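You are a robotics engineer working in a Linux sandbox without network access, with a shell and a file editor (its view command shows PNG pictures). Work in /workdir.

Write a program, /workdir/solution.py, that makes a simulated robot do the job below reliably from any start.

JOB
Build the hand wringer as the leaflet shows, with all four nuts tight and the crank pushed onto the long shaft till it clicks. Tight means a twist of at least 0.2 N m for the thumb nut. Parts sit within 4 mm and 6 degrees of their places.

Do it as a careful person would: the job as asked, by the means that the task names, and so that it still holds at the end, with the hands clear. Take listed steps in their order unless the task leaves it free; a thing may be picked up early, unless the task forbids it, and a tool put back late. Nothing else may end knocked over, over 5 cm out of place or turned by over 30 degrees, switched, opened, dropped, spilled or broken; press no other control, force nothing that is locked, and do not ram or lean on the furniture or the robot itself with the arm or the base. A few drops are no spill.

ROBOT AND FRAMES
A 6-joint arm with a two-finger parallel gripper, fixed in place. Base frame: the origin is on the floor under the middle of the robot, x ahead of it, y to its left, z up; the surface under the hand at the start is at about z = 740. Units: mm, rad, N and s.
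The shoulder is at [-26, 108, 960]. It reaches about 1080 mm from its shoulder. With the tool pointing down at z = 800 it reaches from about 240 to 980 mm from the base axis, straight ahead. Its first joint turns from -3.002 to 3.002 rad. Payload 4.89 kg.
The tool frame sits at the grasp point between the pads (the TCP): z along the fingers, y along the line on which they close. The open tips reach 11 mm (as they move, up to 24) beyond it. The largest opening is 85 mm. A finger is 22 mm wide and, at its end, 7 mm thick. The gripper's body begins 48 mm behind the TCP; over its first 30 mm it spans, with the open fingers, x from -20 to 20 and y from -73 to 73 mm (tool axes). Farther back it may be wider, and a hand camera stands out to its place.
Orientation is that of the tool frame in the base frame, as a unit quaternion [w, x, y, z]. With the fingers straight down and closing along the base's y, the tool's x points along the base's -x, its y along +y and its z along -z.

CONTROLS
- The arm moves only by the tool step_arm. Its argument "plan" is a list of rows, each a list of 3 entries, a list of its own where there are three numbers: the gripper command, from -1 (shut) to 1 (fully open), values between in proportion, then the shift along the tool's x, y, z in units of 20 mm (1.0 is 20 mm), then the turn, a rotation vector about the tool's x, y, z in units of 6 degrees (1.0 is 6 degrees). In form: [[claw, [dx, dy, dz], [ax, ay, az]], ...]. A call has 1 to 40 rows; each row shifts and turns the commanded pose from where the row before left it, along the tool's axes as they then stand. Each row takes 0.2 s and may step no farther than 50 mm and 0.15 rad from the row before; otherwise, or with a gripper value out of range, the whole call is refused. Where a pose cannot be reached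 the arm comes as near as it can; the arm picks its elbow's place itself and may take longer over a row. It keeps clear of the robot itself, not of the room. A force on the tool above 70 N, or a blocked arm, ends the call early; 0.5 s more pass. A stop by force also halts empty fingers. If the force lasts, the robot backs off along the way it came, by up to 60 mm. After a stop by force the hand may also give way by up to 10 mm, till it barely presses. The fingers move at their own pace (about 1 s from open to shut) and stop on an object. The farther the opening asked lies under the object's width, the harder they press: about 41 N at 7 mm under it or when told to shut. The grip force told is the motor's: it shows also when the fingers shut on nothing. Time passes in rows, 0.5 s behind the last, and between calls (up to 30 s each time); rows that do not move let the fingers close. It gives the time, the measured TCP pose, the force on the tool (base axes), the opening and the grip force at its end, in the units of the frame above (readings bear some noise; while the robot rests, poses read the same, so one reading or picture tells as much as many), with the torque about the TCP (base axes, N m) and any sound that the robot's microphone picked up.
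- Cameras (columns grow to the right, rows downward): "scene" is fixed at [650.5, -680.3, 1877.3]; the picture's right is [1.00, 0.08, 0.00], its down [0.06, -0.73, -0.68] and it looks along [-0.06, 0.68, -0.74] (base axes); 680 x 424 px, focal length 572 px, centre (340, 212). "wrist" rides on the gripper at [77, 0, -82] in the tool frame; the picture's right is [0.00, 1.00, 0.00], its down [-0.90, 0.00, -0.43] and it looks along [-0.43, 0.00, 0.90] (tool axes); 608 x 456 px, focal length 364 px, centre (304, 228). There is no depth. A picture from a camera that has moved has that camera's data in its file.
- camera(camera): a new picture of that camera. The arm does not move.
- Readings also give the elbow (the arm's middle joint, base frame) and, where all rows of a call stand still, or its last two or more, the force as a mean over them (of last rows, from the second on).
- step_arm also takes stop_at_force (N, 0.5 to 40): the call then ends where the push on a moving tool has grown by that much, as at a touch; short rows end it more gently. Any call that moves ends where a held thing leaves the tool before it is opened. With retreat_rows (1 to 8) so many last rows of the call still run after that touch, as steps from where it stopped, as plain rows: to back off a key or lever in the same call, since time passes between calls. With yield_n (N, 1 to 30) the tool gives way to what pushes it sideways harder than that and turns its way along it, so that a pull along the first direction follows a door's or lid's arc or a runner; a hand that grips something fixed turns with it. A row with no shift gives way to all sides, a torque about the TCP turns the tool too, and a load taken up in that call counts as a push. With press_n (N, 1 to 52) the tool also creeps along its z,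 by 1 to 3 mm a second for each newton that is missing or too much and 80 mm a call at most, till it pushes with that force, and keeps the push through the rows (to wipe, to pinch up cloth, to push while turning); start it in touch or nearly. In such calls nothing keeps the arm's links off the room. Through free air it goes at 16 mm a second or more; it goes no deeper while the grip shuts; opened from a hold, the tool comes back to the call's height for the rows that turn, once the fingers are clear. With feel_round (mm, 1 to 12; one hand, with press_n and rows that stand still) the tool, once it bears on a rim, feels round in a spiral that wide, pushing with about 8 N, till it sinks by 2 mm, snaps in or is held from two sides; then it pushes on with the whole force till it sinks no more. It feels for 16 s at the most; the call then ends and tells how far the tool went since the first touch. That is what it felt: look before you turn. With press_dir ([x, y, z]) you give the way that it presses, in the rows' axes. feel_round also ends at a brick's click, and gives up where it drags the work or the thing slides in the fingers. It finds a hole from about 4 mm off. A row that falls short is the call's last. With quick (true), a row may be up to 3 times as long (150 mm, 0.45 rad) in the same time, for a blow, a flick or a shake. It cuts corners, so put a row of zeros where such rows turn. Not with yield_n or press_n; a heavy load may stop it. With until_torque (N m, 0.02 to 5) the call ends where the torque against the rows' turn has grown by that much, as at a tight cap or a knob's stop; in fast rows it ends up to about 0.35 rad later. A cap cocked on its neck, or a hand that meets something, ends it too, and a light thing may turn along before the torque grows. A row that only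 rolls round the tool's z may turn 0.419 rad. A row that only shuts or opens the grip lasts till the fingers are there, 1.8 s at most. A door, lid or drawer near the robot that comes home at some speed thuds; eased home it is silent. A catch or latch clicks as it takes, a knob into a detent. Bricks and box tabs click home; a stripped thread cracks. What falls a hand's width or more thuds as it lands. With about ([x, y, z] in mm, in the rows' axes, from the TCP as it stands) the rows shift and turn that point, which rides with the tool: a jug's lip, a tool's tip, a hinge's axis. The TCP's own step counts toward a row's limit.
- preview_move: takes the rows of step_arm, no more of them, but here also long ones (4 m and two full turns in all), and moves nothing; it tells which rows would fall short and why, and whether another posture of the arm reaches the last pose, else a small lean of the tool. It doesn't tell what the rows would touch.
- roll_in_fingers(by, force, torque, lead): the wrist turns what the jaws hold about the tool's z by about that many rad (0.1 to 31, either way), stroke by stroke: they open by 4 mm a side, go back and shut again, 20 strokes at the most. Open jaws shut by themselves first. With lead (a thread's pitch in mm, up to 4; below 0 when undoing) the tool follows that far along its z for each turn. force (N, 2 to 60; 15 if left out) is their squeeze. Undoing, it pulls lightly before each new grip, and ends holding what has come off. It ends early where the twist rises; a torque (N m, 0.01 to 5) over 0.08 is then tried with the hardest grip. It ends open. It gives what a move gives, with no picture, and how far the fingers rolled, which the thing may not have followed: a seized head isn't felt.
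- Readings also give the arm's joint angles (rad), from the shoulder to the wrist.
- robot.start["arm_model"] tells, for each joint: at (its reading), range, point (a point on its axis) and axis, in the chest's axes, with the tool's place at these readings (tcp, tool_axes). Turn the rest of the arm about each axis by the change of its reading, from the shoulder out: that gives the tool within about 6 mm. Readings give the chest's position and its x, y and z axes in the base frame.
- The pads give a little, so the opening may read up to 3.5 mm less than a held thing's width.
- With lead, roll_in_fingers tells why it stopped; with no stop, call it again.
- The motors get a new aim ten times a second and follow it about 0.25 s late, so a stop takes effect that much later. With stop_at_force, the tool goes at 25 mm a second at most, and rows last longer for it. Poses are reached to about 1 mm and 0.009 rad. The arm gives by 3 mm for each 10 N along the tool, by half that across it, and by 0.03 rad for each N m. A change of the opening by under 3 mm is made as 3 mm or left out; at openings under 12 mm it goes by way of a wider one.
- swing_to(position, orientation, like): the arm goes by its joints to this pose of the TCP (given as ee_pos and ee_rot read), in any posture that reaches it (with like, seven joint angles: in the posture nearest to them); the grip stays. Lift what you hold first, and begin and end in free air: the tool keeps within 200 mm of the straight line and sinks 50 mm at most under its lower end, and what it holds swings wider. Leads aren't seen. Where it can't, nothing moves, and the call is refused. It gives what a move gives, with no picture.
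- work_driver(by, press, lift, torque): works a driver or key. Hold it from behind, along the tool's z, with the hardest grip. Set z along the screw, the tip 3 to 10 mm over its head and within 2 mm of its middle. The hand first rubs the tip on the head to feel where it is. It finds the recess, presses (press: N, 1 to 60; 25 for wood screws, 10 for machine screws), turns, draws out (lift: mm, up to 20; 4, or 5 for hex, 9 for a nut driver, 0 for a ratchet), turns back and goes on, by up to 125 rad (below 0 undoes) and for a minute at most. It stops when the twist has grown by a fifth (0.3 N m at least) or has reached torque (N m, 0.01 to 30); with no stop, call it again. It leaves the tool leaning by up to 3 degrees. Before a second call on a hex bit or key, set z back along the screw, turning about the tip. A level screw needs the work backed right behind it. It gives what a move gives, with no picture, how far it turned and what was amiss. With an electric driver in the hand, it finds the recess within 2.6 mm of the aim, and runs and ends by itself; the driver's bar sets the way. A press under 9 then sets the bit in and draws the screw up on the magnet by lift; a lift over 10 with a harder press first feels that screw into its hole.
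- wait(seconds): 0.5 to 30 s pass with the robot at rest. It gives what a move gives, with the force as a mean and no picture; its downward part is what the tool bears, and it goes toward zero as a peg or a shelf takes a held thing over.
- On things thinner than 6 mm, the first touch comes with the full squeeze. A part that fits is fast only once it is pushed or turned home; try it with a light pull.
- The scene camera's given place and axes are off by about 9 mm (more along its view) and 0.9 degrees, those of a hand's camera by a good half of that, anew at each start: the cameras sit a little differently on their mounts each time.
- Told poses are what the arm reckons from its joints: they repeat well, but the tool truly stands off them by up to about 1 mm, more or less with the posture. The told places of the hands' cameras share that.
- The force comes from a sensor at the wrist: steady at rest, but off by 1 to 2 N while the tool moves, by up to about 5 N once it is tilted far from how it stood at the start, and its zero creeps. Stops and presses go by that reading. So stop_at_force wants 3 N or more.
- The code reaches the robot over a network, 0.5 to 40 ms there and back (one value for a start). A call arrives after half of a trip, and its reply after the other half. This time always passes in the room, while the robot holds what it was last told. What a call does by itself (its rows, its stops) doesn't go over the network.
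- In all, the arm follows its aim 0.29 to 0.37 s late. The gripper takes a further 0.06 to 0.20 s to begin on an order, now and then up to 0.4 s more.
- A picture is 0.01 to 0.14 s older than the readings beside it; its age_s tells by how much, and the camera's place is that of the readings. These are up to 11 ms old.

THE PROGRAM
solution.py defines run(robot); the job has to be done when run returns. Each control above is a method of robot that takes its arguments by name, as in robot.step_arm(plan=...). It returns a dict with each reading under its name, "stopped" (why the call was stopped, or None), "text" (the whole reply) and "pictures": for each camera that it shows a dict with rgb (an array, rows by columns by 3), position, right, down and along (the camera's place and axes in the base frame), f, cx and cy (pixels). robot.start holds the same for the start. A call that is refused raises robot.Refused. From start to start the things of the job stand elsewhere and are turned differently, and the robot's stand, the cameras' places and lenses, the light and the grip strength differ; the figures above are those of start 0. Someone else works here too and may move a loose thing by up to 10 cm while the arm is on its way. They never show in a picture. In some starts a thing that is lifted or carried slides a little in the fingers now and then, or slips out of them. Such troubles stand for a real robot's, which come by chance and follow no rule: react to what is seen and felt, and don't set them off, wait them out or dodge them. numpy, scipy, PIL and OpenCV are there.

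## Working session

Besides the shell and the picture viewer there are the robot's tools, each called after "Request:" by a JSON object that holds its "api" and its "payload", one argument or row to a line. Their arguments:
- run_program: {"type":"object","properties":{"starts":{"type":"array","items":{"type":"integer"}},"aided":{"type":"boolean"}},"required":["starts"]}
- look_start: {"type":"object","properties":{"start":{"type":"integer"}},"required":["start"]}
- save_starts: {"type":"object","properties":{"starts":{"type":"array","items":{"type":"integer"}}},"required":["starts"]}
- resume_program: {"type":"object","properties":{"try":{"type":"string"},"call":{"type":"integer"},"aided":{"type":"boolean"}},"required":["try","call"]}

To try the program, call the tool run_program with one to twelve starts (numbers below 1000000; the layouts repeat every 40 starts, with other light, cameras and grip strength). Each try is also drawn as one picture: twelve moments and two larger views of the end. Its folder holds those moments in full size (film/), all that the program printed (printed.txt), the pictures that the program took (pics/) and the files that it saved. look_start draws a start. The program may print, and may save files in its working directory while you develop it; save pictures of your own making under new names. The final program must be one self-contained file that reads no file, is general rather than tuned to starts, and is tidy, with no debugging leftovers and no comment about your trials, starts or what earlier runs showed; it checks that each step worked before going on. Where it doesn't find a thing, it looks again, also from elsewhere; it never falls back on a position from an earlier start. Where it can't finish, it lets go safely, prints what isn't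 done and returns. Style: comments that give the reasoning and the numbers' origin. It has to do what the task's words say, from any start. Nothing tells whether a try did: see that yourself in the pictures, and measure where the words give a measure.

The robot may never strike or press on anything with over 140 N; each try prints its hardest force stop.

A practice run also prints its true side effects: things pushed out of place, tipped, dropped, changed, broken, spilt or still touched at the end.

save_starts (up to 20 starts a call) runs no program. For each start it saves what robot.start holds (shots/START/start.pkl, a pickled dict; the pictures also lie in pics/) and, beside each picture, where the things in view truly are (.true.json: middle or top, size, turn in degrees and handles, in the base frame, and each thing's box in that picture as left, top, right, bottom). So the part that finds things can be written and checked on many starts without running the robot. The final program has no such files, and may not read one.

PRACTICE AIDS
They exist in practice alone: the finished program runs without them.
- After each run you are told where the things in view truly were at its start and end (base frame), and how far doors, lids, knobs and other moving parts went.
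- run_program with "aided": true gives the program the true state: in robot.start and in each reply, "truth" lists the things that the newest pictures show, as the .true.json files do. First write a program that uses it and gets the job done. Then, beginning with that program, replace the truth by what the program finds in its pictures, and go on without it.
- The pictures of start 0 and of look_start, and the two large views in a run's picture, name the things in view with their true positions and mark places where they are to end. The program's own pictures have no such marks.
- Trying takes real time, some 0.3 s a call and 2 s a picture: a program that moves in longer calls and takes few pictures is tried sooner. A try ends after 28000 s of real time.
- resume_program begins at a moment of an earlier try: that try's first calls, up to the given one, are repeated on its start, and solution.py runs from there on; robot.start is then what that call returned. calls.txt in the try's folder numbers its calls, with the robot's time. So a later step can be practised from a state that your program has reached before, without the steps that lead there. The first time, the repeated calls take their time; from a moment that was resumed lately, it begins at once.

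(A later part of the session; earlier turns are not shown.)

Request:
{"api": "run_program", "payload": {
  "starts": [56,53,76,77,69,70,57,45,58,61,62,66]
}}

```text
start 56: the simulator could not run this start; take another

start 53: the simulator could not run this start; take another

start 76: the simulator could not run this start; take another

start 77: the program ran to its end; ended at 1532 s after 505 calls; force stops 0; side effects: wr nut1 on the floor; picture: runs/023_start77/film.png
truly, at the start (base frame, mm): lower bearing block middle [522.0, 456.0, 749.0], turned -45.0 degrees; middle bearing block middle [666.0, 291.0, 762.0], turned -44.0 degrees; upper bearing block middle [759.0, 319.0, 754.0], turned 30.0 degrees; rubber buffer middle [669.0, 401.0, 750.0], turned -45.0 degrees; lower bearing block middle [461.0, 499.0, 749.0], turned -15.0 degrees; middle bearing block middle [584.0, 423.0, 762.0], turned 90.0 degrees; upper bearing block middle [828.0, 261.0, 754.0], turned 57.0 degrees; rubber buffer middle [780.0, 219.0, 750.0], turned -76.0 degrees; drive roller middle [470.0, 663.0, 768.0], turned -51.0 degrees; pressure roller middle [430.0, 735.0, 768.0], turned -51.0 degrees; top bar middle [594.0, 631.0, 746.0], turned 48.0 degrees; drip pan middle [1035.0, 405.0, 753.0], turned 160.0 degrees; thumb nut middle [975.0, 242.0, 748.0], turned -76.0 degrees; thumb nut middle [633.0, 374.0, 748.0], turned -54.0 degrees; thumb nut middle [921.0, 293.0, 748.0], turned 137.0 degrees; thumb nut middle [784.0, 159.0, 748.0], turned 52.0 degrees
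truly, at the end (base frame, mm): lower bearing block middle [682.0, 569.0, 824.0], turned -45.0 degrees; middle bearing block middle [853.0, 399.0, 855.0], turned 135.0 degrees; upper bearing block middle [853.0, 400.0, 892.0], turned -45.0 degrees; rubber buffer middle [853.0, 400.0, 905.0], turned 158.0 degrees; lower bearing block middle [852.0, 399.0, 824.0], turned 135.0 degrees; middle bearing block middle [682.0, 568.0, 855.0], turned 135.0 degrees; upper bearing block middle [682.0, 569.0, 892.0], turned -45.0 degrees; drive roller middle [776.0, 475.0, 832.0], turned 45.0 degrees; pressure roller middle [768.0, 482.0, 876.0], turned -135.0 degrees; top bar middle [767.0, 484.0, 921.0], turned -45.0 degrees; drip pan middle [768.0, 484.0, 761.0], turned 135.0 degrees; thumb nut middle [834.0, 381.0, 936.0], turned -70.0 degrees; thumb nut middle [701.0, 588.0, 936.0], turned -169.0 degrees; thumb nut middle [1108.0, 279.0, 748.0], turned 67.0 degrees; wringer crank middle [901.0, 182.0, 751.0], turned -43.0 degrees
[23] set down pan [-550. -175.]
[56] Trying again, since the part has left the fingers.
[63] looked for ['lower block'] pics 15 17 found [('lower block', [-152.0, -192.0, 0.0], 0)] missing []
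[341] Trying again, since the part has left the fingers.
[364] looked for ['nut'] pics 56 66 found [('nut', [387.0, 96.0, 16.0], 180)] missing []
[372] Trying again, since the part has left the fingers.
[379] looked for ['nut'] pics 68 70 found [('nut', [-17.0, -174.0, 0.0], 0)] missing []
[387] Trying again, since the part has left the fingers.
[394] looked for ['nut'] pics 72 74 found [('nut', [-61.0, -222.0, 13.0], 90)] missing []
[401] set down nut [ -50. -200.]
[416] Trying again, since the part has left the fingers.
[457] looked for ['nut'] pics 78 97 found [('nut', [318.0, -24.0, 0.0], 0)] missing ['nut']
[504] Trying again, since no hold on the nut is in reach.
[504] Trying again, since no hold on the nut is in reach.
[504] Trying again, since no hold on the nut is in reach.
[504] Trying again, since no hold on the nut is in reach.
[504] Trying again, since no hold on the nut is in reach.
[504] Stopping, since no hold on the nut is in reach.
[505] Not done: the back right nut is not in its place; the front left nut is not in its place; the crank is not in its place; the nuts are not tight.
calls 505 pics 100 cpu 264

start 69: the simulator could not run this start; take another

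start 70: the program ran to its end; ended at 8556 s after 2831 calls; force stops 0; side effects: none; picture: runs/023_start70/film.png
truly, at the start (base frame, mm): lower bearing block middle [499.0, 504.0, 749.0], turned -46.0 degrees; middle bearing block middle [914.0, 430.0, 762.0], turned 11.0 degrees; upper bearing block middle [585.0, 354.0, 754.0], turned -116.0 degrees; rubber buffer middle [656.0, 353.0, 750.0], turned 44.0 degrees; lower bearing block middle [638.0, 433.0, 749.0], turned 25.0 degrees; middle bearing block middle [716.0, 317.0, 762.0], turned 82.0 degrees; upper bearing block middle [571.0, 491.0, 754.0], turned -17.0 degrees; rubber buffer middle [615.0, 281.0, 750.0], turned 93.0 degrees; drive roller middle [441.0, 693.0, 768.0], turned -45.0 degrees; pressure roller middle [392.0, 760.0, 768.0], turned -45.0 degrees; top bar middle [528.0, 646.0, 746.0], turned 45.0 degrees; drip pan middle [1032.0, 291.0, 753.0], turned -61.0 degrees; thumb nut middle [789.0, 126.0, 748.0], turned -37.0 degrees; thumb nut middle [759.0, 222.0, 748.0], turned 22.0 degrees; thumb nut middle [847.0, 365.0, 748.0], turned 122.0 degrees; thumb nut middle [877.0, 112.0, 748.0], turned 140.0 degrees
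truly, at the end (base frame, mm): lower bearing block middle [646.0, 605.0, 824.0], turned -45.0 degrees; middle bearing block middle [816.0, 436.0, 855.0], turned 135.0 degrees; upper bearing block middle [816.0, 435.0, 891.0], turned 135.0 degrees; rubber buffer middle [815.0, 436.0, 904.0], turned 77.0 degrees; lower bearing block middle [816.0, 435.0, 824.0], turned -45.0 degrees; middle bearing block middle [646.0, 604.0, 855.0], turned 135.0 degrees; upper bearing block middle [647.0, 606.0, 892.0], turned -45.0 degrees; drive roller middle [740.0, 512.0, 832.0], turned -135.0 degrees; pressure roller middle [732.0, 520.0, 876.0], turned -135.0 degrees; top bar middle [732.0, 521.0, 921.0], turned -45.0 degrees; drip pan middle [732.0, 521.0, 761.0], turned -45.0 degrees; thumb nut middle [798.0, 417.0, 934.0], turned -104.0 degrees; thumb nut middle [835.0, 453.0, 934.0], turned 136.0 degrees; thumb nut middle [629.0, 586.0, 935.0], turned 39.0 degrees; thumb nut middle [665.0, 623.0, 935.0], turned 177.0 degrees; wringer crank middle [862.0, 389.0, 799.0], turned -136.0 degrees
[18] take failed pan
[26] Trying again, since the fingers did not get hold of the pan.
[32] looked for ['pan'] pics 11 13 found [('pan', [322.0, 20.0, 0.0], 0)] missing []
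[149] set down middle block [ 150. -150.]
[166] Trying again, since the middle block has shifted too far in the fingers.
[166] set down middle block [ 150. -150.]
[316] Trying again, since the part has left the fingers.
[323] looked for ['nut'] pics 57 59 found [('nut', [391.0, -185.0, 0.0], 0)] missing []
[1005] Trying again, since the nuts do not get tight.
[1437] Trying again, since the nuts do not get tight.
[1857] Trying again, since the nuts do not get tight.
[2261] Trying again, since the nuts do not get tight.
[2661] Trying again, since the nuts do not get tight.
[2830] crank [-0.2 -0.3 -0.9] -1.1 0.68
[2831] The wringer is built.
calls 2831 pics 75 cpu 331

start 57: the program ran to its end; ended at 4289 s after 1447 calls; force stops 0; side effects: none; picture: runs/023_start57/film.png
truly, at the start (base frame, mm): lower bearing block middle [289.0, 536.0, 749.0], turned 156.0 degrees; middle bearing block middle [511.0, 454.0, 762.0], turned 35.0 degrees; upper bearing block middle [614.0, 369.0, 754.0], turned 34.0 degrees; rubber buffer middle [284.0, 453.0, 750.0], turned -146.0 degrees; lower bearing block middle [407.0, 453.0, 749.0], turned 151.0 degrees; middle bearing block middle [463.0, 402.0, 762.0], turned -41.0 degrees; upper bearing block middle [525.0, 337.0, 754.0], turned 53.0 degrees; rubber buffer middle [752.0, 565.0, 750.0], turned -65.0 degrees; drive roller middle [346.0, 743.0, 768.0], turned -42.0 degrees; pressure roller middle [295.0, 807.0, 768.0], turned -42.0 degrees; top bar middle [425.0, 689.0, 746.0], turned 41.0 degrees; drip pan middle [859.0, 502.0, 753.0], turned 68.0 degrees; thumb nut middle [792.0, 386.0, 748.0], turned -66.0 degrees; thumb nut middle [598.0, 269.0, 748.0], turned -15.0 degrees; thumb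 nut middle [714.0, 328.0, 748.0], turned -171.0 degrees; thumb nut middle [714.0, 399.0, 748.0], turned -162.0 degrees
truly, at the end (base frame, mm): middle bearing block middle [674.0, 435.0, 855.0], turned 135.0 degrees; upper bearing block middle [674.0, 435.0, 891.0], turned 135.0 degrees; lower bearing block middle [675.0, 434.0, 824.0], turned 135.0 degrees; rubber buffer middle [674.0, 435.0, 904.0], turned -60.0 degrees; drive roller middle [599.0, 511.0, 832.0], turned -135.0 degrees; pressure roller middle [589.0, 520.0, 876.0], turned -135.0 degrees; top bar middle [590.0, 521.0, 920.0], turned -45.0 degrees; drip pan middle [589.0, 519.0, 765.0], turned -46.0 degrees; thumb nut middle [524.0, 623.0, 935.0], turned -86.0 degrees; thumb nut middle [657.0, 416.0, 934.0], turned -99.0 degrees; thumb nut middle [694.0, 453.0, 934.0], turned 74.0 degrees; thumb nut middle [487.0, 586.0, 935.0], turned 89.0 degrees; wringer crank middle [720.0, 388.0, 799.0], turned -137.0 degrees
[180] set down upper block [  50. -175.]
[181] Trying again, since the part has left the fingers.
[188] looked for ['upper block'] pics 34 36 found [('upper block', [173.0, -96.0, 10.0], 90)] missing []
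[195] set down upper block [  60. -185.]
[209] set down upper block [  50. -175.]
[246] Trying again, since the fingers did not get hold of the buffer.
[252] looked for ['buffer'] pics 45 47 found [('buffer', [-98.0, -209.0, 0.0], 0)] missing []
[293] Trying again, since the part has left the fingers.
[300] looked for ['top bar'] pics 55 57 found [('top bar', [-236.0, 3.0, 0.0], 0)] missing []
[897] Trying again, since the nuts do not get tight.
[1281] Trying again, since the nuts do not get tight.
[1446] crank [ 0.2  0.5 -0.4] -1.8 0.73
[1447] The wringer is built.
calls 1447 pics 75 cpu 274

start 45: the simulator could not run this start; take another

start 58: the simulator could not run this start; take another

start 61: the simulator could not run this start; take another

start 62: the simulator could not run this start; take another

start 66: the simulator could not run this start; take another
```

```bash
cd /workdir && ls -d runs/023* && for s in 56 53; do ls runs/023_start$s 2>/dev/null | head -5; done; grep -h "screw" runs/023_start70/log.txt | sed 's/   screw //; s/ nut//; s/back /b/; s/front /f/; s/left/l/; s/right/r/' | paste - - - - | head -24; echo;  grep -h "screw" runs/023_start57/log.txt | sed 's/   screw //; s/ nut//; s/back /b/; s/front /f/; s/left/l/; s/right/r/' | paste - - - - | head -14
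```

```text
runs/023_start45
runs/023_start53
runs/023_start56
runs/023_start57
runs/023_start58
runs/023_start61
runs/023_start62
runs/023_start66
runs/023_start69
runs/023_start70
runs/023_start76
runs/023_start77
fit009.jpg
fit010.jpg
fit011.jpg
fit012.jpg
fit013.jpg
fit009.jpg
fit010.jpg
fit011.jpg
fit012.jpg
log.txt
bl None 5.0	fr None 5.0	br None 5.0	fl None 5.0
bl None 5.4	fr None 5.4	br None 5.4	fl None 5.4
bl None 5.8	fr None 5.8	br None 5.79	fl None 5.8
bl 126 6.15	fr 103 6.08	br None 6.19	fl 106 6.09
bl None 6.54	fr 142 6.48	br None 6.59	fl None 6.49
bl 3 6.55	fr 10 6.51	br 123 6.93	fl None 6.88
bl 10 6.58	fr None 6.9	br 11 6.96	fl 4 6.89
bl None 6.98	fr None 7.3	br 13 7.0	fl 10 6.92
bl 142 7.37	fr None 7.7	br 71 7.2	fl None 7.32
bl 6 7.39	fr 14 7.73	br 100 7.47	fl 3 7.33
bl 10 7.41	fr None 8.13	br 10 7.5	fl None 7.72
bl 10 7.44	fr None 8.53	br 58 7.66	fl 3 7.73
bl None 7.84	fr 42 8.64	br 106 7.95	fl 11 7.76
bl 143 8.23	fr 142 9.04	br 10 7.98	fl None 8.16
bl 7 8.25	fr None 9.44	br 10 8.01	fl 3 8.17
bl None 8.65	fr 142 9.83	br 10 8.04	fl 10 8.19
bl 3 8.66	fr 142 10.23	br 10 8.07	fl None 8.59
bl 10 8.68	fr 142 10.62	br 10 8.09	fl 142 8.99
bl 10 8.71	fr 10 10.65	br 58 8.26	fl 142 9.38
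bl 10 8.74	fr None 11.05	br 58 8.42	fl None 9.78
bl 10 8.77	fr 143 11.44	br 10 8.44	fl 3 9.78
bl 11 8.8	fr 142 11.84	br 58 8.61	fl None 10.18
bl 10 8.82	fr 142 12.23	br 10 8.63	fl None 10.58
bl 10 8.85	fr None 12.63	br 57 8.79	fl None 10.98

bl None 5.0	fr None 5.0	br None 5.0	fl None 5.0
bl None 5.4	fr None 5.4	br None 5.4	fl None 5.4
bl None 5.79	fr None 5.8	br None 5.79	fl None 5.79
bl 116 6.12	fr 85 6.03	br None 6.19	fl None 6.19
bl None 6.51	fr 56 6.19	br None 6.59	fl 16 6.24
bl None 6.91	fr 18 6.24	br 3 6.6	fl 11 6.27
bl 143 7.31	fr None 6.63	br 9 6.62	fl 15 6.31
bl 143 7.7	fr 22 6.69	br None 7.02	fl 10 6.34
bl None 8.1	fr 11 6.72	br None 7.42	fl 10 6.36
bl 142 8.5	fr None 7.12	br 4 7.43	fl 10 6.39
bl 143 8.89	fr 6 7.14	br 10 7.46	fl None 6.79
bl 10 8.92	fr 10 7.17	br None 7.86	fl 142 7.18
bl 10 8.95	fr None 7.57	br 4 7.87	fl 8 7.21
bl 10 8.98	fr 142 7.96	br 9 7.9	fl None 7.61
```

```bash
cd /workdir && for s in 77 70 57; do echo "== $s"; grep -n "left the tool" -B3 runs/023_start$s/log.txt | grep -v "fit " | sed 's/M \[.*\] w/w/; s/the commanded pose.*//; s/err.*//' | cut -c1-170; done
```

```text
== 77
73-#53 t145 step 10 {'stop_at_force': 8} [523.2 455.9 768.3] F [0.1 0.5 0.4] w 36.1 0.1  
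74-#54 t147 step 1  [523.2 456.  768.4] F [0.1 0.6 0.4] w 20.1 32.7  
75-#55 t148 step 3  [523.2 456.  768.4] F [0.1 0.6 0.4] w 20.1 32.2  
76:#56 t150 step 8  [523.1 456.  804.5] F [0.3 0.3 0.2] w 10.6 0.1 stopped in row 7: the held thing left the tool; 
--
509-#338 t1030 step 1  [784.2 158.7 767.5] F [ 0.1 -0.4  1.2] w 25.5 31.1  
510-#339 t1032 step 3  [784.2 158.7 767.5] F [ 0.1 -0.4  1.4] w 25.5 31.3  
511-#340 t1034 step 8  [783.9 159.  802.7] F [ 0.6 -0.6 -0.6] w 25.5 31.6  
512:#341 t1038 step 29  [ 805.6  333.5 1030.7] F [-0.1 -0.6  0.3] w 16.3 0.0 heard: thud, thud | stopped in row 19: the held thing left the tool; 
--
544-#369 t1109 step 1  [634.  373.3 768.7] F [ 0.6 -0.8  1.1] w 23.9 38.8  
545-#370 t1111 step 3  [634.  373.3 768.7] F [ 0.6 -0.9  1.1] w 23.9 38.2  
546-#371 t1113 step 7  [633.9 373.3 802.7] F [ 0.3 -0.5 -0.8] w 23.9 37.7  
547:#372 t1116 step 23  [634.5 373.2 992.2] F [ 0.8 -0.7  0.7] w 13.7 0.1 heard: thud | stopped in row 10: the held thing left the tool; 
--
563-#384 t1147 step 1  [632.3 372.5 767.4] F [ 1.2 -0.1  0.9] w 23.9 38.3  
564-#385 t1148 step 3  [632.3 372.5 767.4] F [ 1.3 -0.2  0.9] w 23.9 38.3  
565-#386 t1151 step 8  [632.6 372.7 802.6] F [ 1.1 -0.6  0.1] w 23.9 37.9  
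566:#387 t1153 step 23  [632.5 372.9 900.4] F [1.3 0.5 0.6] w 16.3 0.0 stopped in row 5: the held thing left the tool; 
--
605-#413 t1220 step 1  [591.7 378.1 768.1] F [0.6 0.2 1.2] w 23.9 38.2  
606-#414 t1221 step 3  [591.7 378.1 768.1] F [0.6 0.1 1.1] w 23.9 38.2  
607-#415 t1224 step 7  [591.5 377.2 803.2] F [ 0.7 -0.2  0.4] w 23.9 37.8  
608:#416 t1226 step 24  [604.9 378.9 993. ] F [ 1.1 -1.1  0.7] w 16.3 0.0 heard: thud, thud | stopped in row 11: the held thing left the tool; 
== 70
496-#313 t957 step 1  [876.6 112.6 767.8] F [-0.3 -0.3  1.4] w 25.2 29.2  
497-#314 t959 step 3  [876.6 112.6 767.8] F [-0.1 -0.2  2.7] w 25.2 29.3  
498-#315 t961 step 7  [876.2 113.  802.3] F [-0.4 -0.3 -0.5] w 25.2 28.5  
499:#316 t964 step 39  [ 868.9  127.8 1028.4] F [-0.1 -0.7  0.2] w 16.0 0.0 heard: thud | stopped in row 13: the held thing left the tool; 
== 57
282-#179 t526 step 3  [629.2 347.2 769. ] F [-0.  -0.9  0.7] w 19.9 30.0  
283-#180 t528 step 7  [628.7 347.1 804.2] F [-0.4 -0.7 -0.2] w 19.9 29.5  
284-set down upper block [  50. -175.]
285:#181 t531 step 40  [628.6 320.6 850.6] F [0.2 0.1 0.2] w 11.1 0.1 stopped in row 10: the held thing left the tool; 
--
452-#290 t896 step 10 {'stop_at_force': 8} [401.3 668.4 766.2] F [-0.2 -0.7  0.7] w 47.2 0.2  
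453-#291 t898 step 1  [401.3 668.4 766.2] F [-0.4 -0.6  0.9] w 31.9 36.9  
454-#292 t899 step 3  [401.3 668.4 766.1] F [-0.1 -0.6  1.4] w 31.9 37.4  
455:#293 t901 step 7  [402.1 667.4 801.1] F [-0.6 -0.4  0.8] w 21.2 0.0 stopped in row 6: the held thing left the tool; 
```

```bash
cd /workdir && ls && wc -l src/* && ls runs | tail -30
```

```text
__pycache__
build.sh
dev
layouts
pics
runs
shots
solution.py
src
src_022
start0
view
    29 src/00_head.py
   198 src/10_geometry.py
   168 src/20_parts.py
   212 src/30_arm.py
   190 src/40_vision.py
   245 src/45_finding.py
   129 src/50_plan.py
   200 src/60_bench.py
   138 src/70_holds.py
   141 src/80_choose.py
   126 src/85_handle.py
   347 src/90_build.py
     9 src/99_run.py
  2132 total
010_start37
010_start4
010_start6
011_start4
012_start4
013_start4
014_start4
015_start4
016_start4
017_start4
018_start4
019_start4
020_start4
021_start4
022_start1
022_start2
022_start3
022_start7
023_start45
023_start53
023_start56
023_start57
023_start58
023_start61
023_start62
023_start66
023_start69
023_start70
023_start76
023_start77
```

```bash
cd /workdir && cat src/90_build.py
```

```text
# --------------------------------------------------------------------------------------------
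# Building
# --------------------------------------------------------------------------------------------

TIGHT = 0.38  # N m: nearly twice what the task asks, and under the 0.5 at which the pads slip


class Slide:
    """The straight way of a held part onto its seat."""

    def __init__(self, arm, seated, axis, part):
        """seated: the tool's pose at its end. part: the part as it will sit there."""
        self.arm, self.seated, self.axis, self.part = arm, seated, axis, part

    def at(self, height):
        return up(self.seated, height, self.axis)

    @property
    def height(self):
        return (self.arm.T[:3, 3] - self.seated[:3, 3]) @ self.axis

    def wiggle(self, radius):
        """Leans on what is in the way with some 6 N and circles, so that the part can slip in."""
        pressed, middle, poses = self.at(self.height - 2), self.part.middle, []
        circle = np.tile(ring((0, 0, 0), self.axis, radius, 8), (3, 1))
        for t, offset in zip(np.linspace(0, 1, len(circle)), circle):
            # The turn is out of step with the circle and moves the part's ends half as far.
            angle = 0.5 * radius / self.part.model.size * np.sin(4.2 * np.pi * t)
            growth = 0.4 + 0.6 * t
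            poses.append(shift(middle + growth * offset) @ turn(self.axis * growth * angle)
                         @ shift(-middle) @ pressed)
        self.arm.follow(poses + [pressed] * 2)

    def work_down(self, height, beyond=0.0):
        """Lowers the part gently to a height. Returns whether it got there."""
        for radius in (1.8, 2.4, 3.5, None):
            self.arm.line(self.at(height - beyond), step=1, stop_at_force=7)
            if self.height < height + 2:
                return True
            if radius:
                self.wiggle(radius)
        return False

    def lower(self, ledges, lowest):
        """Brings the part down, slowly wherever it may catch. Returns whether it got down."""
        for ledge in ledges + [lowest]:
            if self.height > ledge + 9:
                self.arm.line(self.at(ledge + (3 if ledge else 8)), step=5, stop_at_force=10)
            if not self.work_down(max(ledge - 4, lowest), 0 if ledge else 3):
                return False
        return True

    def click_home(self):
        """Works the crank onto its shaft and pushes, 10 N harder each time, till it clicks."""
        self.arm.heard = ""
        if not self.lower([BORE_DEPTH], BORE_DEPTH - 9):
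            return False
        for _ in range(4):  # beyond 40 N the hub slides in the fingers
            self.arm.line(self.at(min(self.height, 0) - 18), step=1, stop_at_force=10)
            if "snap" in self.arm.heard or "click" in self.arm.heard:
                self.arm.line(self.at(self.height - 1.5))  # a last 5 N, so that it is fully home
                self.arm.line(self.at(self.height))
                return True
        return False


class Builder(Handler):
    tight = False  # whether all four nuts are

    # ---- putting a part in ----

    def marks_for(self, place, goal, tool):
        """What the part goes onto, and the tool's poses from which the camera sees that."""
        F = self.frame.T
        if place.kind == "pan" or place.kind in ROLLERS:  # ribs and grooves take up a millimetre
            return [], []
        if place.kind == "crank":
            return [Thing("shaft end", F @ shift((SHAFT_END, 0, LEVEL["crank"])))], []
        if place.kind == "buffer":
            marks = [min((thing for thing in self.things if thing.kind == "upper block"),
                         key=lambda thing: gap(thing.T, goal)[0])]
            nearest = 0
        else:
            holes = carry(goal, [centre for centre, _, _ in self.held.model.holes])
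            tips = [tip for tip in carry(F, grid((-STUD_X, STUD_X), (-STUD_Y, STUD_Y), [STUD_TOP]))
                    if np.linalg.norm((holes - tip)[:, :2], axis=1).min() < 3]
            along = carry(inv(tool), tips)[:, 0]
            nearest = along.max()
            marks = [Thing("stud tip", pose(F[:3, :3], tip))
                     for tip, x in zip(tips, along) if x > nearest - 5]
        # The tool stands aside along its x, which brings the nearest stud or pin out of the part's shade.
        wanted = {"top bar": 50, "buffer": 30, "nut": 35}.get(place.kind, 58)
        return marks, [tool @ shift(offset) for offset in (X * (nearest - wanted), Y * 24, -Y * 24)]

    def sight(self, place, goal):
        """Looks at the held part and its place in one picture, so that the arm's and the camera's
        errors cancel. Returns the way in."""
        axis = self.axis_of(place)
        tool = up(goal @ inv(self.in_hand), place.above, axis)
        marks, stands = self.marks_for(place, goal, tool)
        room = self.room().using(self.arm.width, self.held.model, self.in_hand)
        self.go(next((T for T in stands if room.clearance(T) > 6), tool))
        view = self.picture()
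        self.measure(view)
        hiding = [self.held] + ([self.frame] if place.kind == "buffer" else [])
        freedom = (2, 2, 2 * (place.kind == "crank"), 0, 0, 0)  # the roller has play along its axis
        fits = [(mark, *fit(mark.model, mark.T, [view], hiding, 2.0, freedom)) for mark in marks]
        offsets = [T[:3, 3] - mark.T[:3, 3] for mark, T, score in fits if score > 0.45]
        offset = np.mean(offsets, 0) if offsets else np.zeros(3)
        seated = shift(offset) @ goal @ inv(self.in_hand)
        if not self.can_put(self.room().using(self.hold.width + 8), place, seated, leeway=3.5):
            raise Trouble(f"the {place.kind} has shifted too far in the fingers")
        return Slide(self.arm, seated, axis, Thing(place.kind, goal))

    def put_on(self, place, goal):
        """Brings the held part onto its seat, lets go and draws back. Returns the way it went."""
        arm = self.arm
        for _ in range(3):
            slide = self.sight(place, goal)
            arm.line(slide.at(place.above), step=10)
            try:
                if (slide.click_home() if place.kind == "crank"
                        else slide.lower(place.ledges, self.lowest(place, slide.seated))):
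                    break
                arm.line(slide.at(place.above), step=5)
            except Slip:  # it may well have dropped into its place; the check will tell
                if place.kind == "crank":
                    raise
                break
        else:
            raise Trouble(f"the {place.name} does not go on")
        self.held.T = self.frame.T @ place.T if place.kind == "crank" else goal  # a crank swings down
        self.let_go()
        arm.line(self.way_out(place, slide.seated), step=12)
        return slide

    def is_seated(self, place, thing, goal):
        """Finds a part that was put in, on its seat or stuck on the way there."""
        seat, views = up(goal, THREAD * (place.kind == "nut")), [self.picture()]
        for heading in (50, -50, None):
            heights = [0] if heading else np.arange(0, place.above - 10, 5)
            T, score = best_of(fit(thing.model, up(seat, height), views, self.others(thing), 2.0,
                                   (2, 2, 5, 0.03, 0.03, 0.03)) for height in heights)
            # The task allows 4 mm and 6 degrees, and the frame is located to about 1 mm.
            if score > FOUND and gap(seat, T)[0] < 3 and gap(seat, T)[1] < rad(4):
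                thing.T = goal
                return True
            if heading:
                views += self.look_at(seat[:3, 3], yaw_of(self.frame.T) + rad(90 + heading), 300)
        if score < FOUND - 0.1:
            self.strike_off(thing)
            raise Trouble(f"the {place.name} is not at its place")
        thing.T = T
        return False

    def take_back(self, place, thing, slide):
        """Grips a part that has stuck and lifts it off again, if the fingers get at it."""
        arm, offset = self.arm, twist(slide.part.T, thing.T)[:3]
        offset[2] = max(offset[2], self.lowest(place, slide.seated))
        above = shift(offset * (1, 1, 0)) @ slide.at(place.above)
        arm.opening = self.hold.width + 10
        self.go(above)
        if arm.line(shift(offset) @ slide.seated, step=3, stop_at_force=8):
            self.shut_on(thing, self.hold)
        arm.line(above, step=5)

    def fill(self, place):
        """Fetches a part and puts it in its place, anew if it does not come down on its seat."""
        goal = self.fetch(place)
        thing = self.held
        for attempt in range(3):
            if self.held:
                slide = self.put_on(place, goal)
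            # The crank has clicked; it is looked at when it has swung out.
            place.done = place.kind == "crank" or self.is_seated(place, thing, goal)
            if place.done or attempt == 2:  # then the parts that follow may still press it down
                break
            self.take_back(place, thing, slide)
        thing.loose, place.thing = False, thing

    # ---- the nuts ----

    def stroke_for(self, place):
        """(the angle, the nut's pose at its start, the hold) of the longest stroke on a nut.

        The hand turns about the stud, so it may lean as the reach demands; roll_in_fingers could
        only turn about the tool's own axis.
        """
        room, seat = self.room(place.thing).using(36), self.frame.T @ place.T
        step, best = rad(5), (0, None, None)
        for lean in LEANS[abs(LEANS) < rad(31)]:
            hold = Hold(Z * 11, Y, 24.0, lean, spare=12)
            free = [all(room.clearance(up(seat @ turn(-Z * i * step) @ hold.T, h)) > 1.5 for h in (0, 30))
                    for i in range(72)]
            for first in range(72):  # 285 degrees at most, which the wrist can turn without unwinding
                count = next((i for i in range(58) if not free[(first + i) % 72]), 58) - 1
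                if count * step > best[0]:
                    best = count * step, seat @ turn(-Z * first * step), hold
            if best[0] > rad(90):
                break
        if best[0] < rad(20):
            raise Trouble(f"the {place.name} cannot be turned")
        return best

    def screw(self, place, angle, firmly):
        """Turns a nut on by an angle, stroke by stroke. Returns the angle after which it was
        tight, or None."""
        arm, start = self.arm, place.turned
        span, seat, hold = self.stroke_for(place)
        if firmly and place.flats is not None:
            # The pads find a flat every 45 degrees. Begun on one, the hand's turn is the nut's.
            skip = (yaw_of(seat @ hold.T) - place.flats) % rad(45)
            if span - skip > rad(30):
                span, seat = span - skip, seat @ turn(-Z * skip)
        # A pure roll may be three times as fast as other rows. But the stop by torque comes late
        # in fast rows, and counts from the call's start; so a firm stroke is slow, and one call long.
        fast = 0.13 if hold.lean else 0.39
        step = 0.07 if firmly else fast
        strokes = int(np.ceil(angle / min(span, (Arm.MAX_ROWS - 4) * step)))

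        def way(first, last, step):  # the buffers give by about a millimetre
            height = max(THREAD - PITCH * place.turned / (2 * np.pi), -1)
            return [up(seat @ turn(-Z * yaw) @ hold.T, height)
                    for yaw in np.r_[spaced([first], [last], step)[:, 0], last]]

        arm.opening, grip = hold.opening, way(0, 0, step)[0]
        self.go(up(grip, 25))
        if not arm.line(grip, step=4, stop_at_force=8):
            arm.line(up(grip, 25))
            raise Trouble(f"the fingers do not get onto the {place.name}")
        for stroke in range(strokes):
            if stroke:
                arm.follow(way(angle / strokes, 0, fast))
            arm.set_opening(0 if firmly else hold.width - 3)
            before, idle = arm.T, arm.torque[2]
            arm.follow(way(0, angle / strokes, step), until_torque=TIGHT)
            turned = -rotvec(arm.T @ inv(before))[2]
            place.turned += turned if turned > -0.2 else turned + 2 * np.pi
            # Weak pads may slip before the stop; the twist that they keep up then counts.
            tight = "torque" in (arm.stopped or "") or arm.torque[2] - idle > TIGHT - 0.06
            place.flats = yaw_of(arm.T) + rad(10) * tight  # less the pads' give
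            gripped = abs(arm.width - hold.width) < 3
            arm.set_opening(hold.opening)
            if tight or not gripped:
                break
        arm.line(up(arm.aim, 30))
        if not gripped:
            raise Trouble(f"the {place.name} is not felt between the fingers")
        return place.turned - start if tight else None

    def tighten(self, nuts):
        """Goes round crosswise, under half a turn at a time, until no nut gives any more: each
        one that is tightened presses the buffer together and so eases its neighbour."""
        firm_rounds = 0
        for _ in range(16):
            angles = [self.screw(place, 2.5, firmly=True) for place in nuts]
            firm_rounds = 0 if None in angles else firm_rounds + 1
            if firm_rounds > 4 or (firm_rounds > 1 and max(angles) < rad(22)):
                self.tight = True
                return
        raise Trouble("the nuts do not get tight")

    # ---- the crank ----

    def find_crank(self, place):
        """Looks at the crank on its shaft; returns its angle from hanging straight down."""
        F, crank, views = self.frame.T, place.thing, []
        seat = F @ place.T
        for heading in (160, 110, 210):
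            views += self.look_at(carry(seat, X * 30), yaw_of(F) + rad(heading), 300)
            T, score = best_of(fit(crank.model, seat @ turn(X * angle), views, self.others(crank), 4.0,
                                   (3, 2, 2, 0.2, 0.02, 0.02)) for angle in rad(np.arange(0, 360, 12)))
            if score > FOUND and gap(seat, T)[0] < 5:
                crank.T, angle = T, rotvec(inv(seat) @ T)[0]
                place.done = abs(angle) < rad(5)
                return angle
        place.done = False
        raise Trouble("the crank is not seen on its shaft")

    def hang_crank(self, place):
        """The leaflet shows the crank hanging down, but friction stops its swing some degrees
        short. The half-open fingers lead its handle the rest of the way."""
        arm, angle = self.arm, self.find_crank(place)
        if abs(angle) < rad(3):
            return
        room = self.room(place.thing).using(45)
        handle = [carry(self.frame.T @ place.T @ turn(X * a), (HUB_LENGTH + 40, 0, -CRANK_THROW))
                  for a in spaced([angle], [0], 0.06)[:, 0]]
        for lean, side in itertools.product(LEANS[:7], (-1, 1)):
            hold = pose(self.frame.T[:3, :3], (0, 0, 0)) @ Hold(np.zeros(3), side * Y, 21, lean, -20).T
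            way = [shift(point) @ hold for point in handle]
            if all(room.clearance(T) > 2 for T in way + [back(way[0], 50), back(way[-1], 50)]):
                arm.opening = 45
                self.go(back(way[0], 50))
                if arm.line(way[0], step=5, stop_at_force=6):
                    arm.set_opening(26)
                    arm.follow(way + way[-1:] * 2, stop_at_force=10)
                    arm.set_opening(21.5)
                    arm.set_opening(45)
                arm.line(back(arm.aim, 50))
                if abs(self.find_crank(place)) > rad(4):
                    raise Trouble("the crank does not hang straight down")
                return

    # ---- the whole job ----

    def persist(self, step, *arguments):
        """Does a step; after trouble it frees the hand and tries again."""
        for attempt in range(1, 7):
            try:
                return step(*arguments)
            except Trouble as trouble:
                if attempt == 6:
                    raise
                print(f"Trying again, since {trouble}.")
                self.free_hand()

    def run_down(self, place):
        """5 of the 5.6 or more turns that bring a nut down onto the bar."""
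        self.screw(place, max(10 * np.pi - place.turned, 0.1), firmly=False)

    def build(self):
        self.persist(self.survey)
        nuts = [place for place in self.places if place.kind == "nut"]
        for place in self.places:
            self.persist(self.fill, place)
            if place in nuts:
                self.persist(self.run_down, place)
            if place is nuts[-1]:
                self.persist(self.tighten, nuts)
        self.persist(self.hang_crank, self.places[-1])

    def withdraw(self):
        """Lets go of what is held, on the table or else on what lies below, and takes the hand up."""
        arm = self.arm
        with contextlib.suppress(Trouble):
            self.free_hand()
        with contextlib.suppress(Trouble):
            if self.held:
                arm.line(up(arm.aim, self.table - arm.aim[2, 3]), step=3, stop_at_force=5)
                self.let_go()
                arm.line(back(arm.aim, 45))
            self.go(self.room().raised(arm.aim, self.table + STUD_TOP + 100))

    def undone(self):
        return ([f"the {place.name} is not in its place" for place in self.places if not place.done]
                + ["the nuts are not tight"] * (not self.tight))
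```

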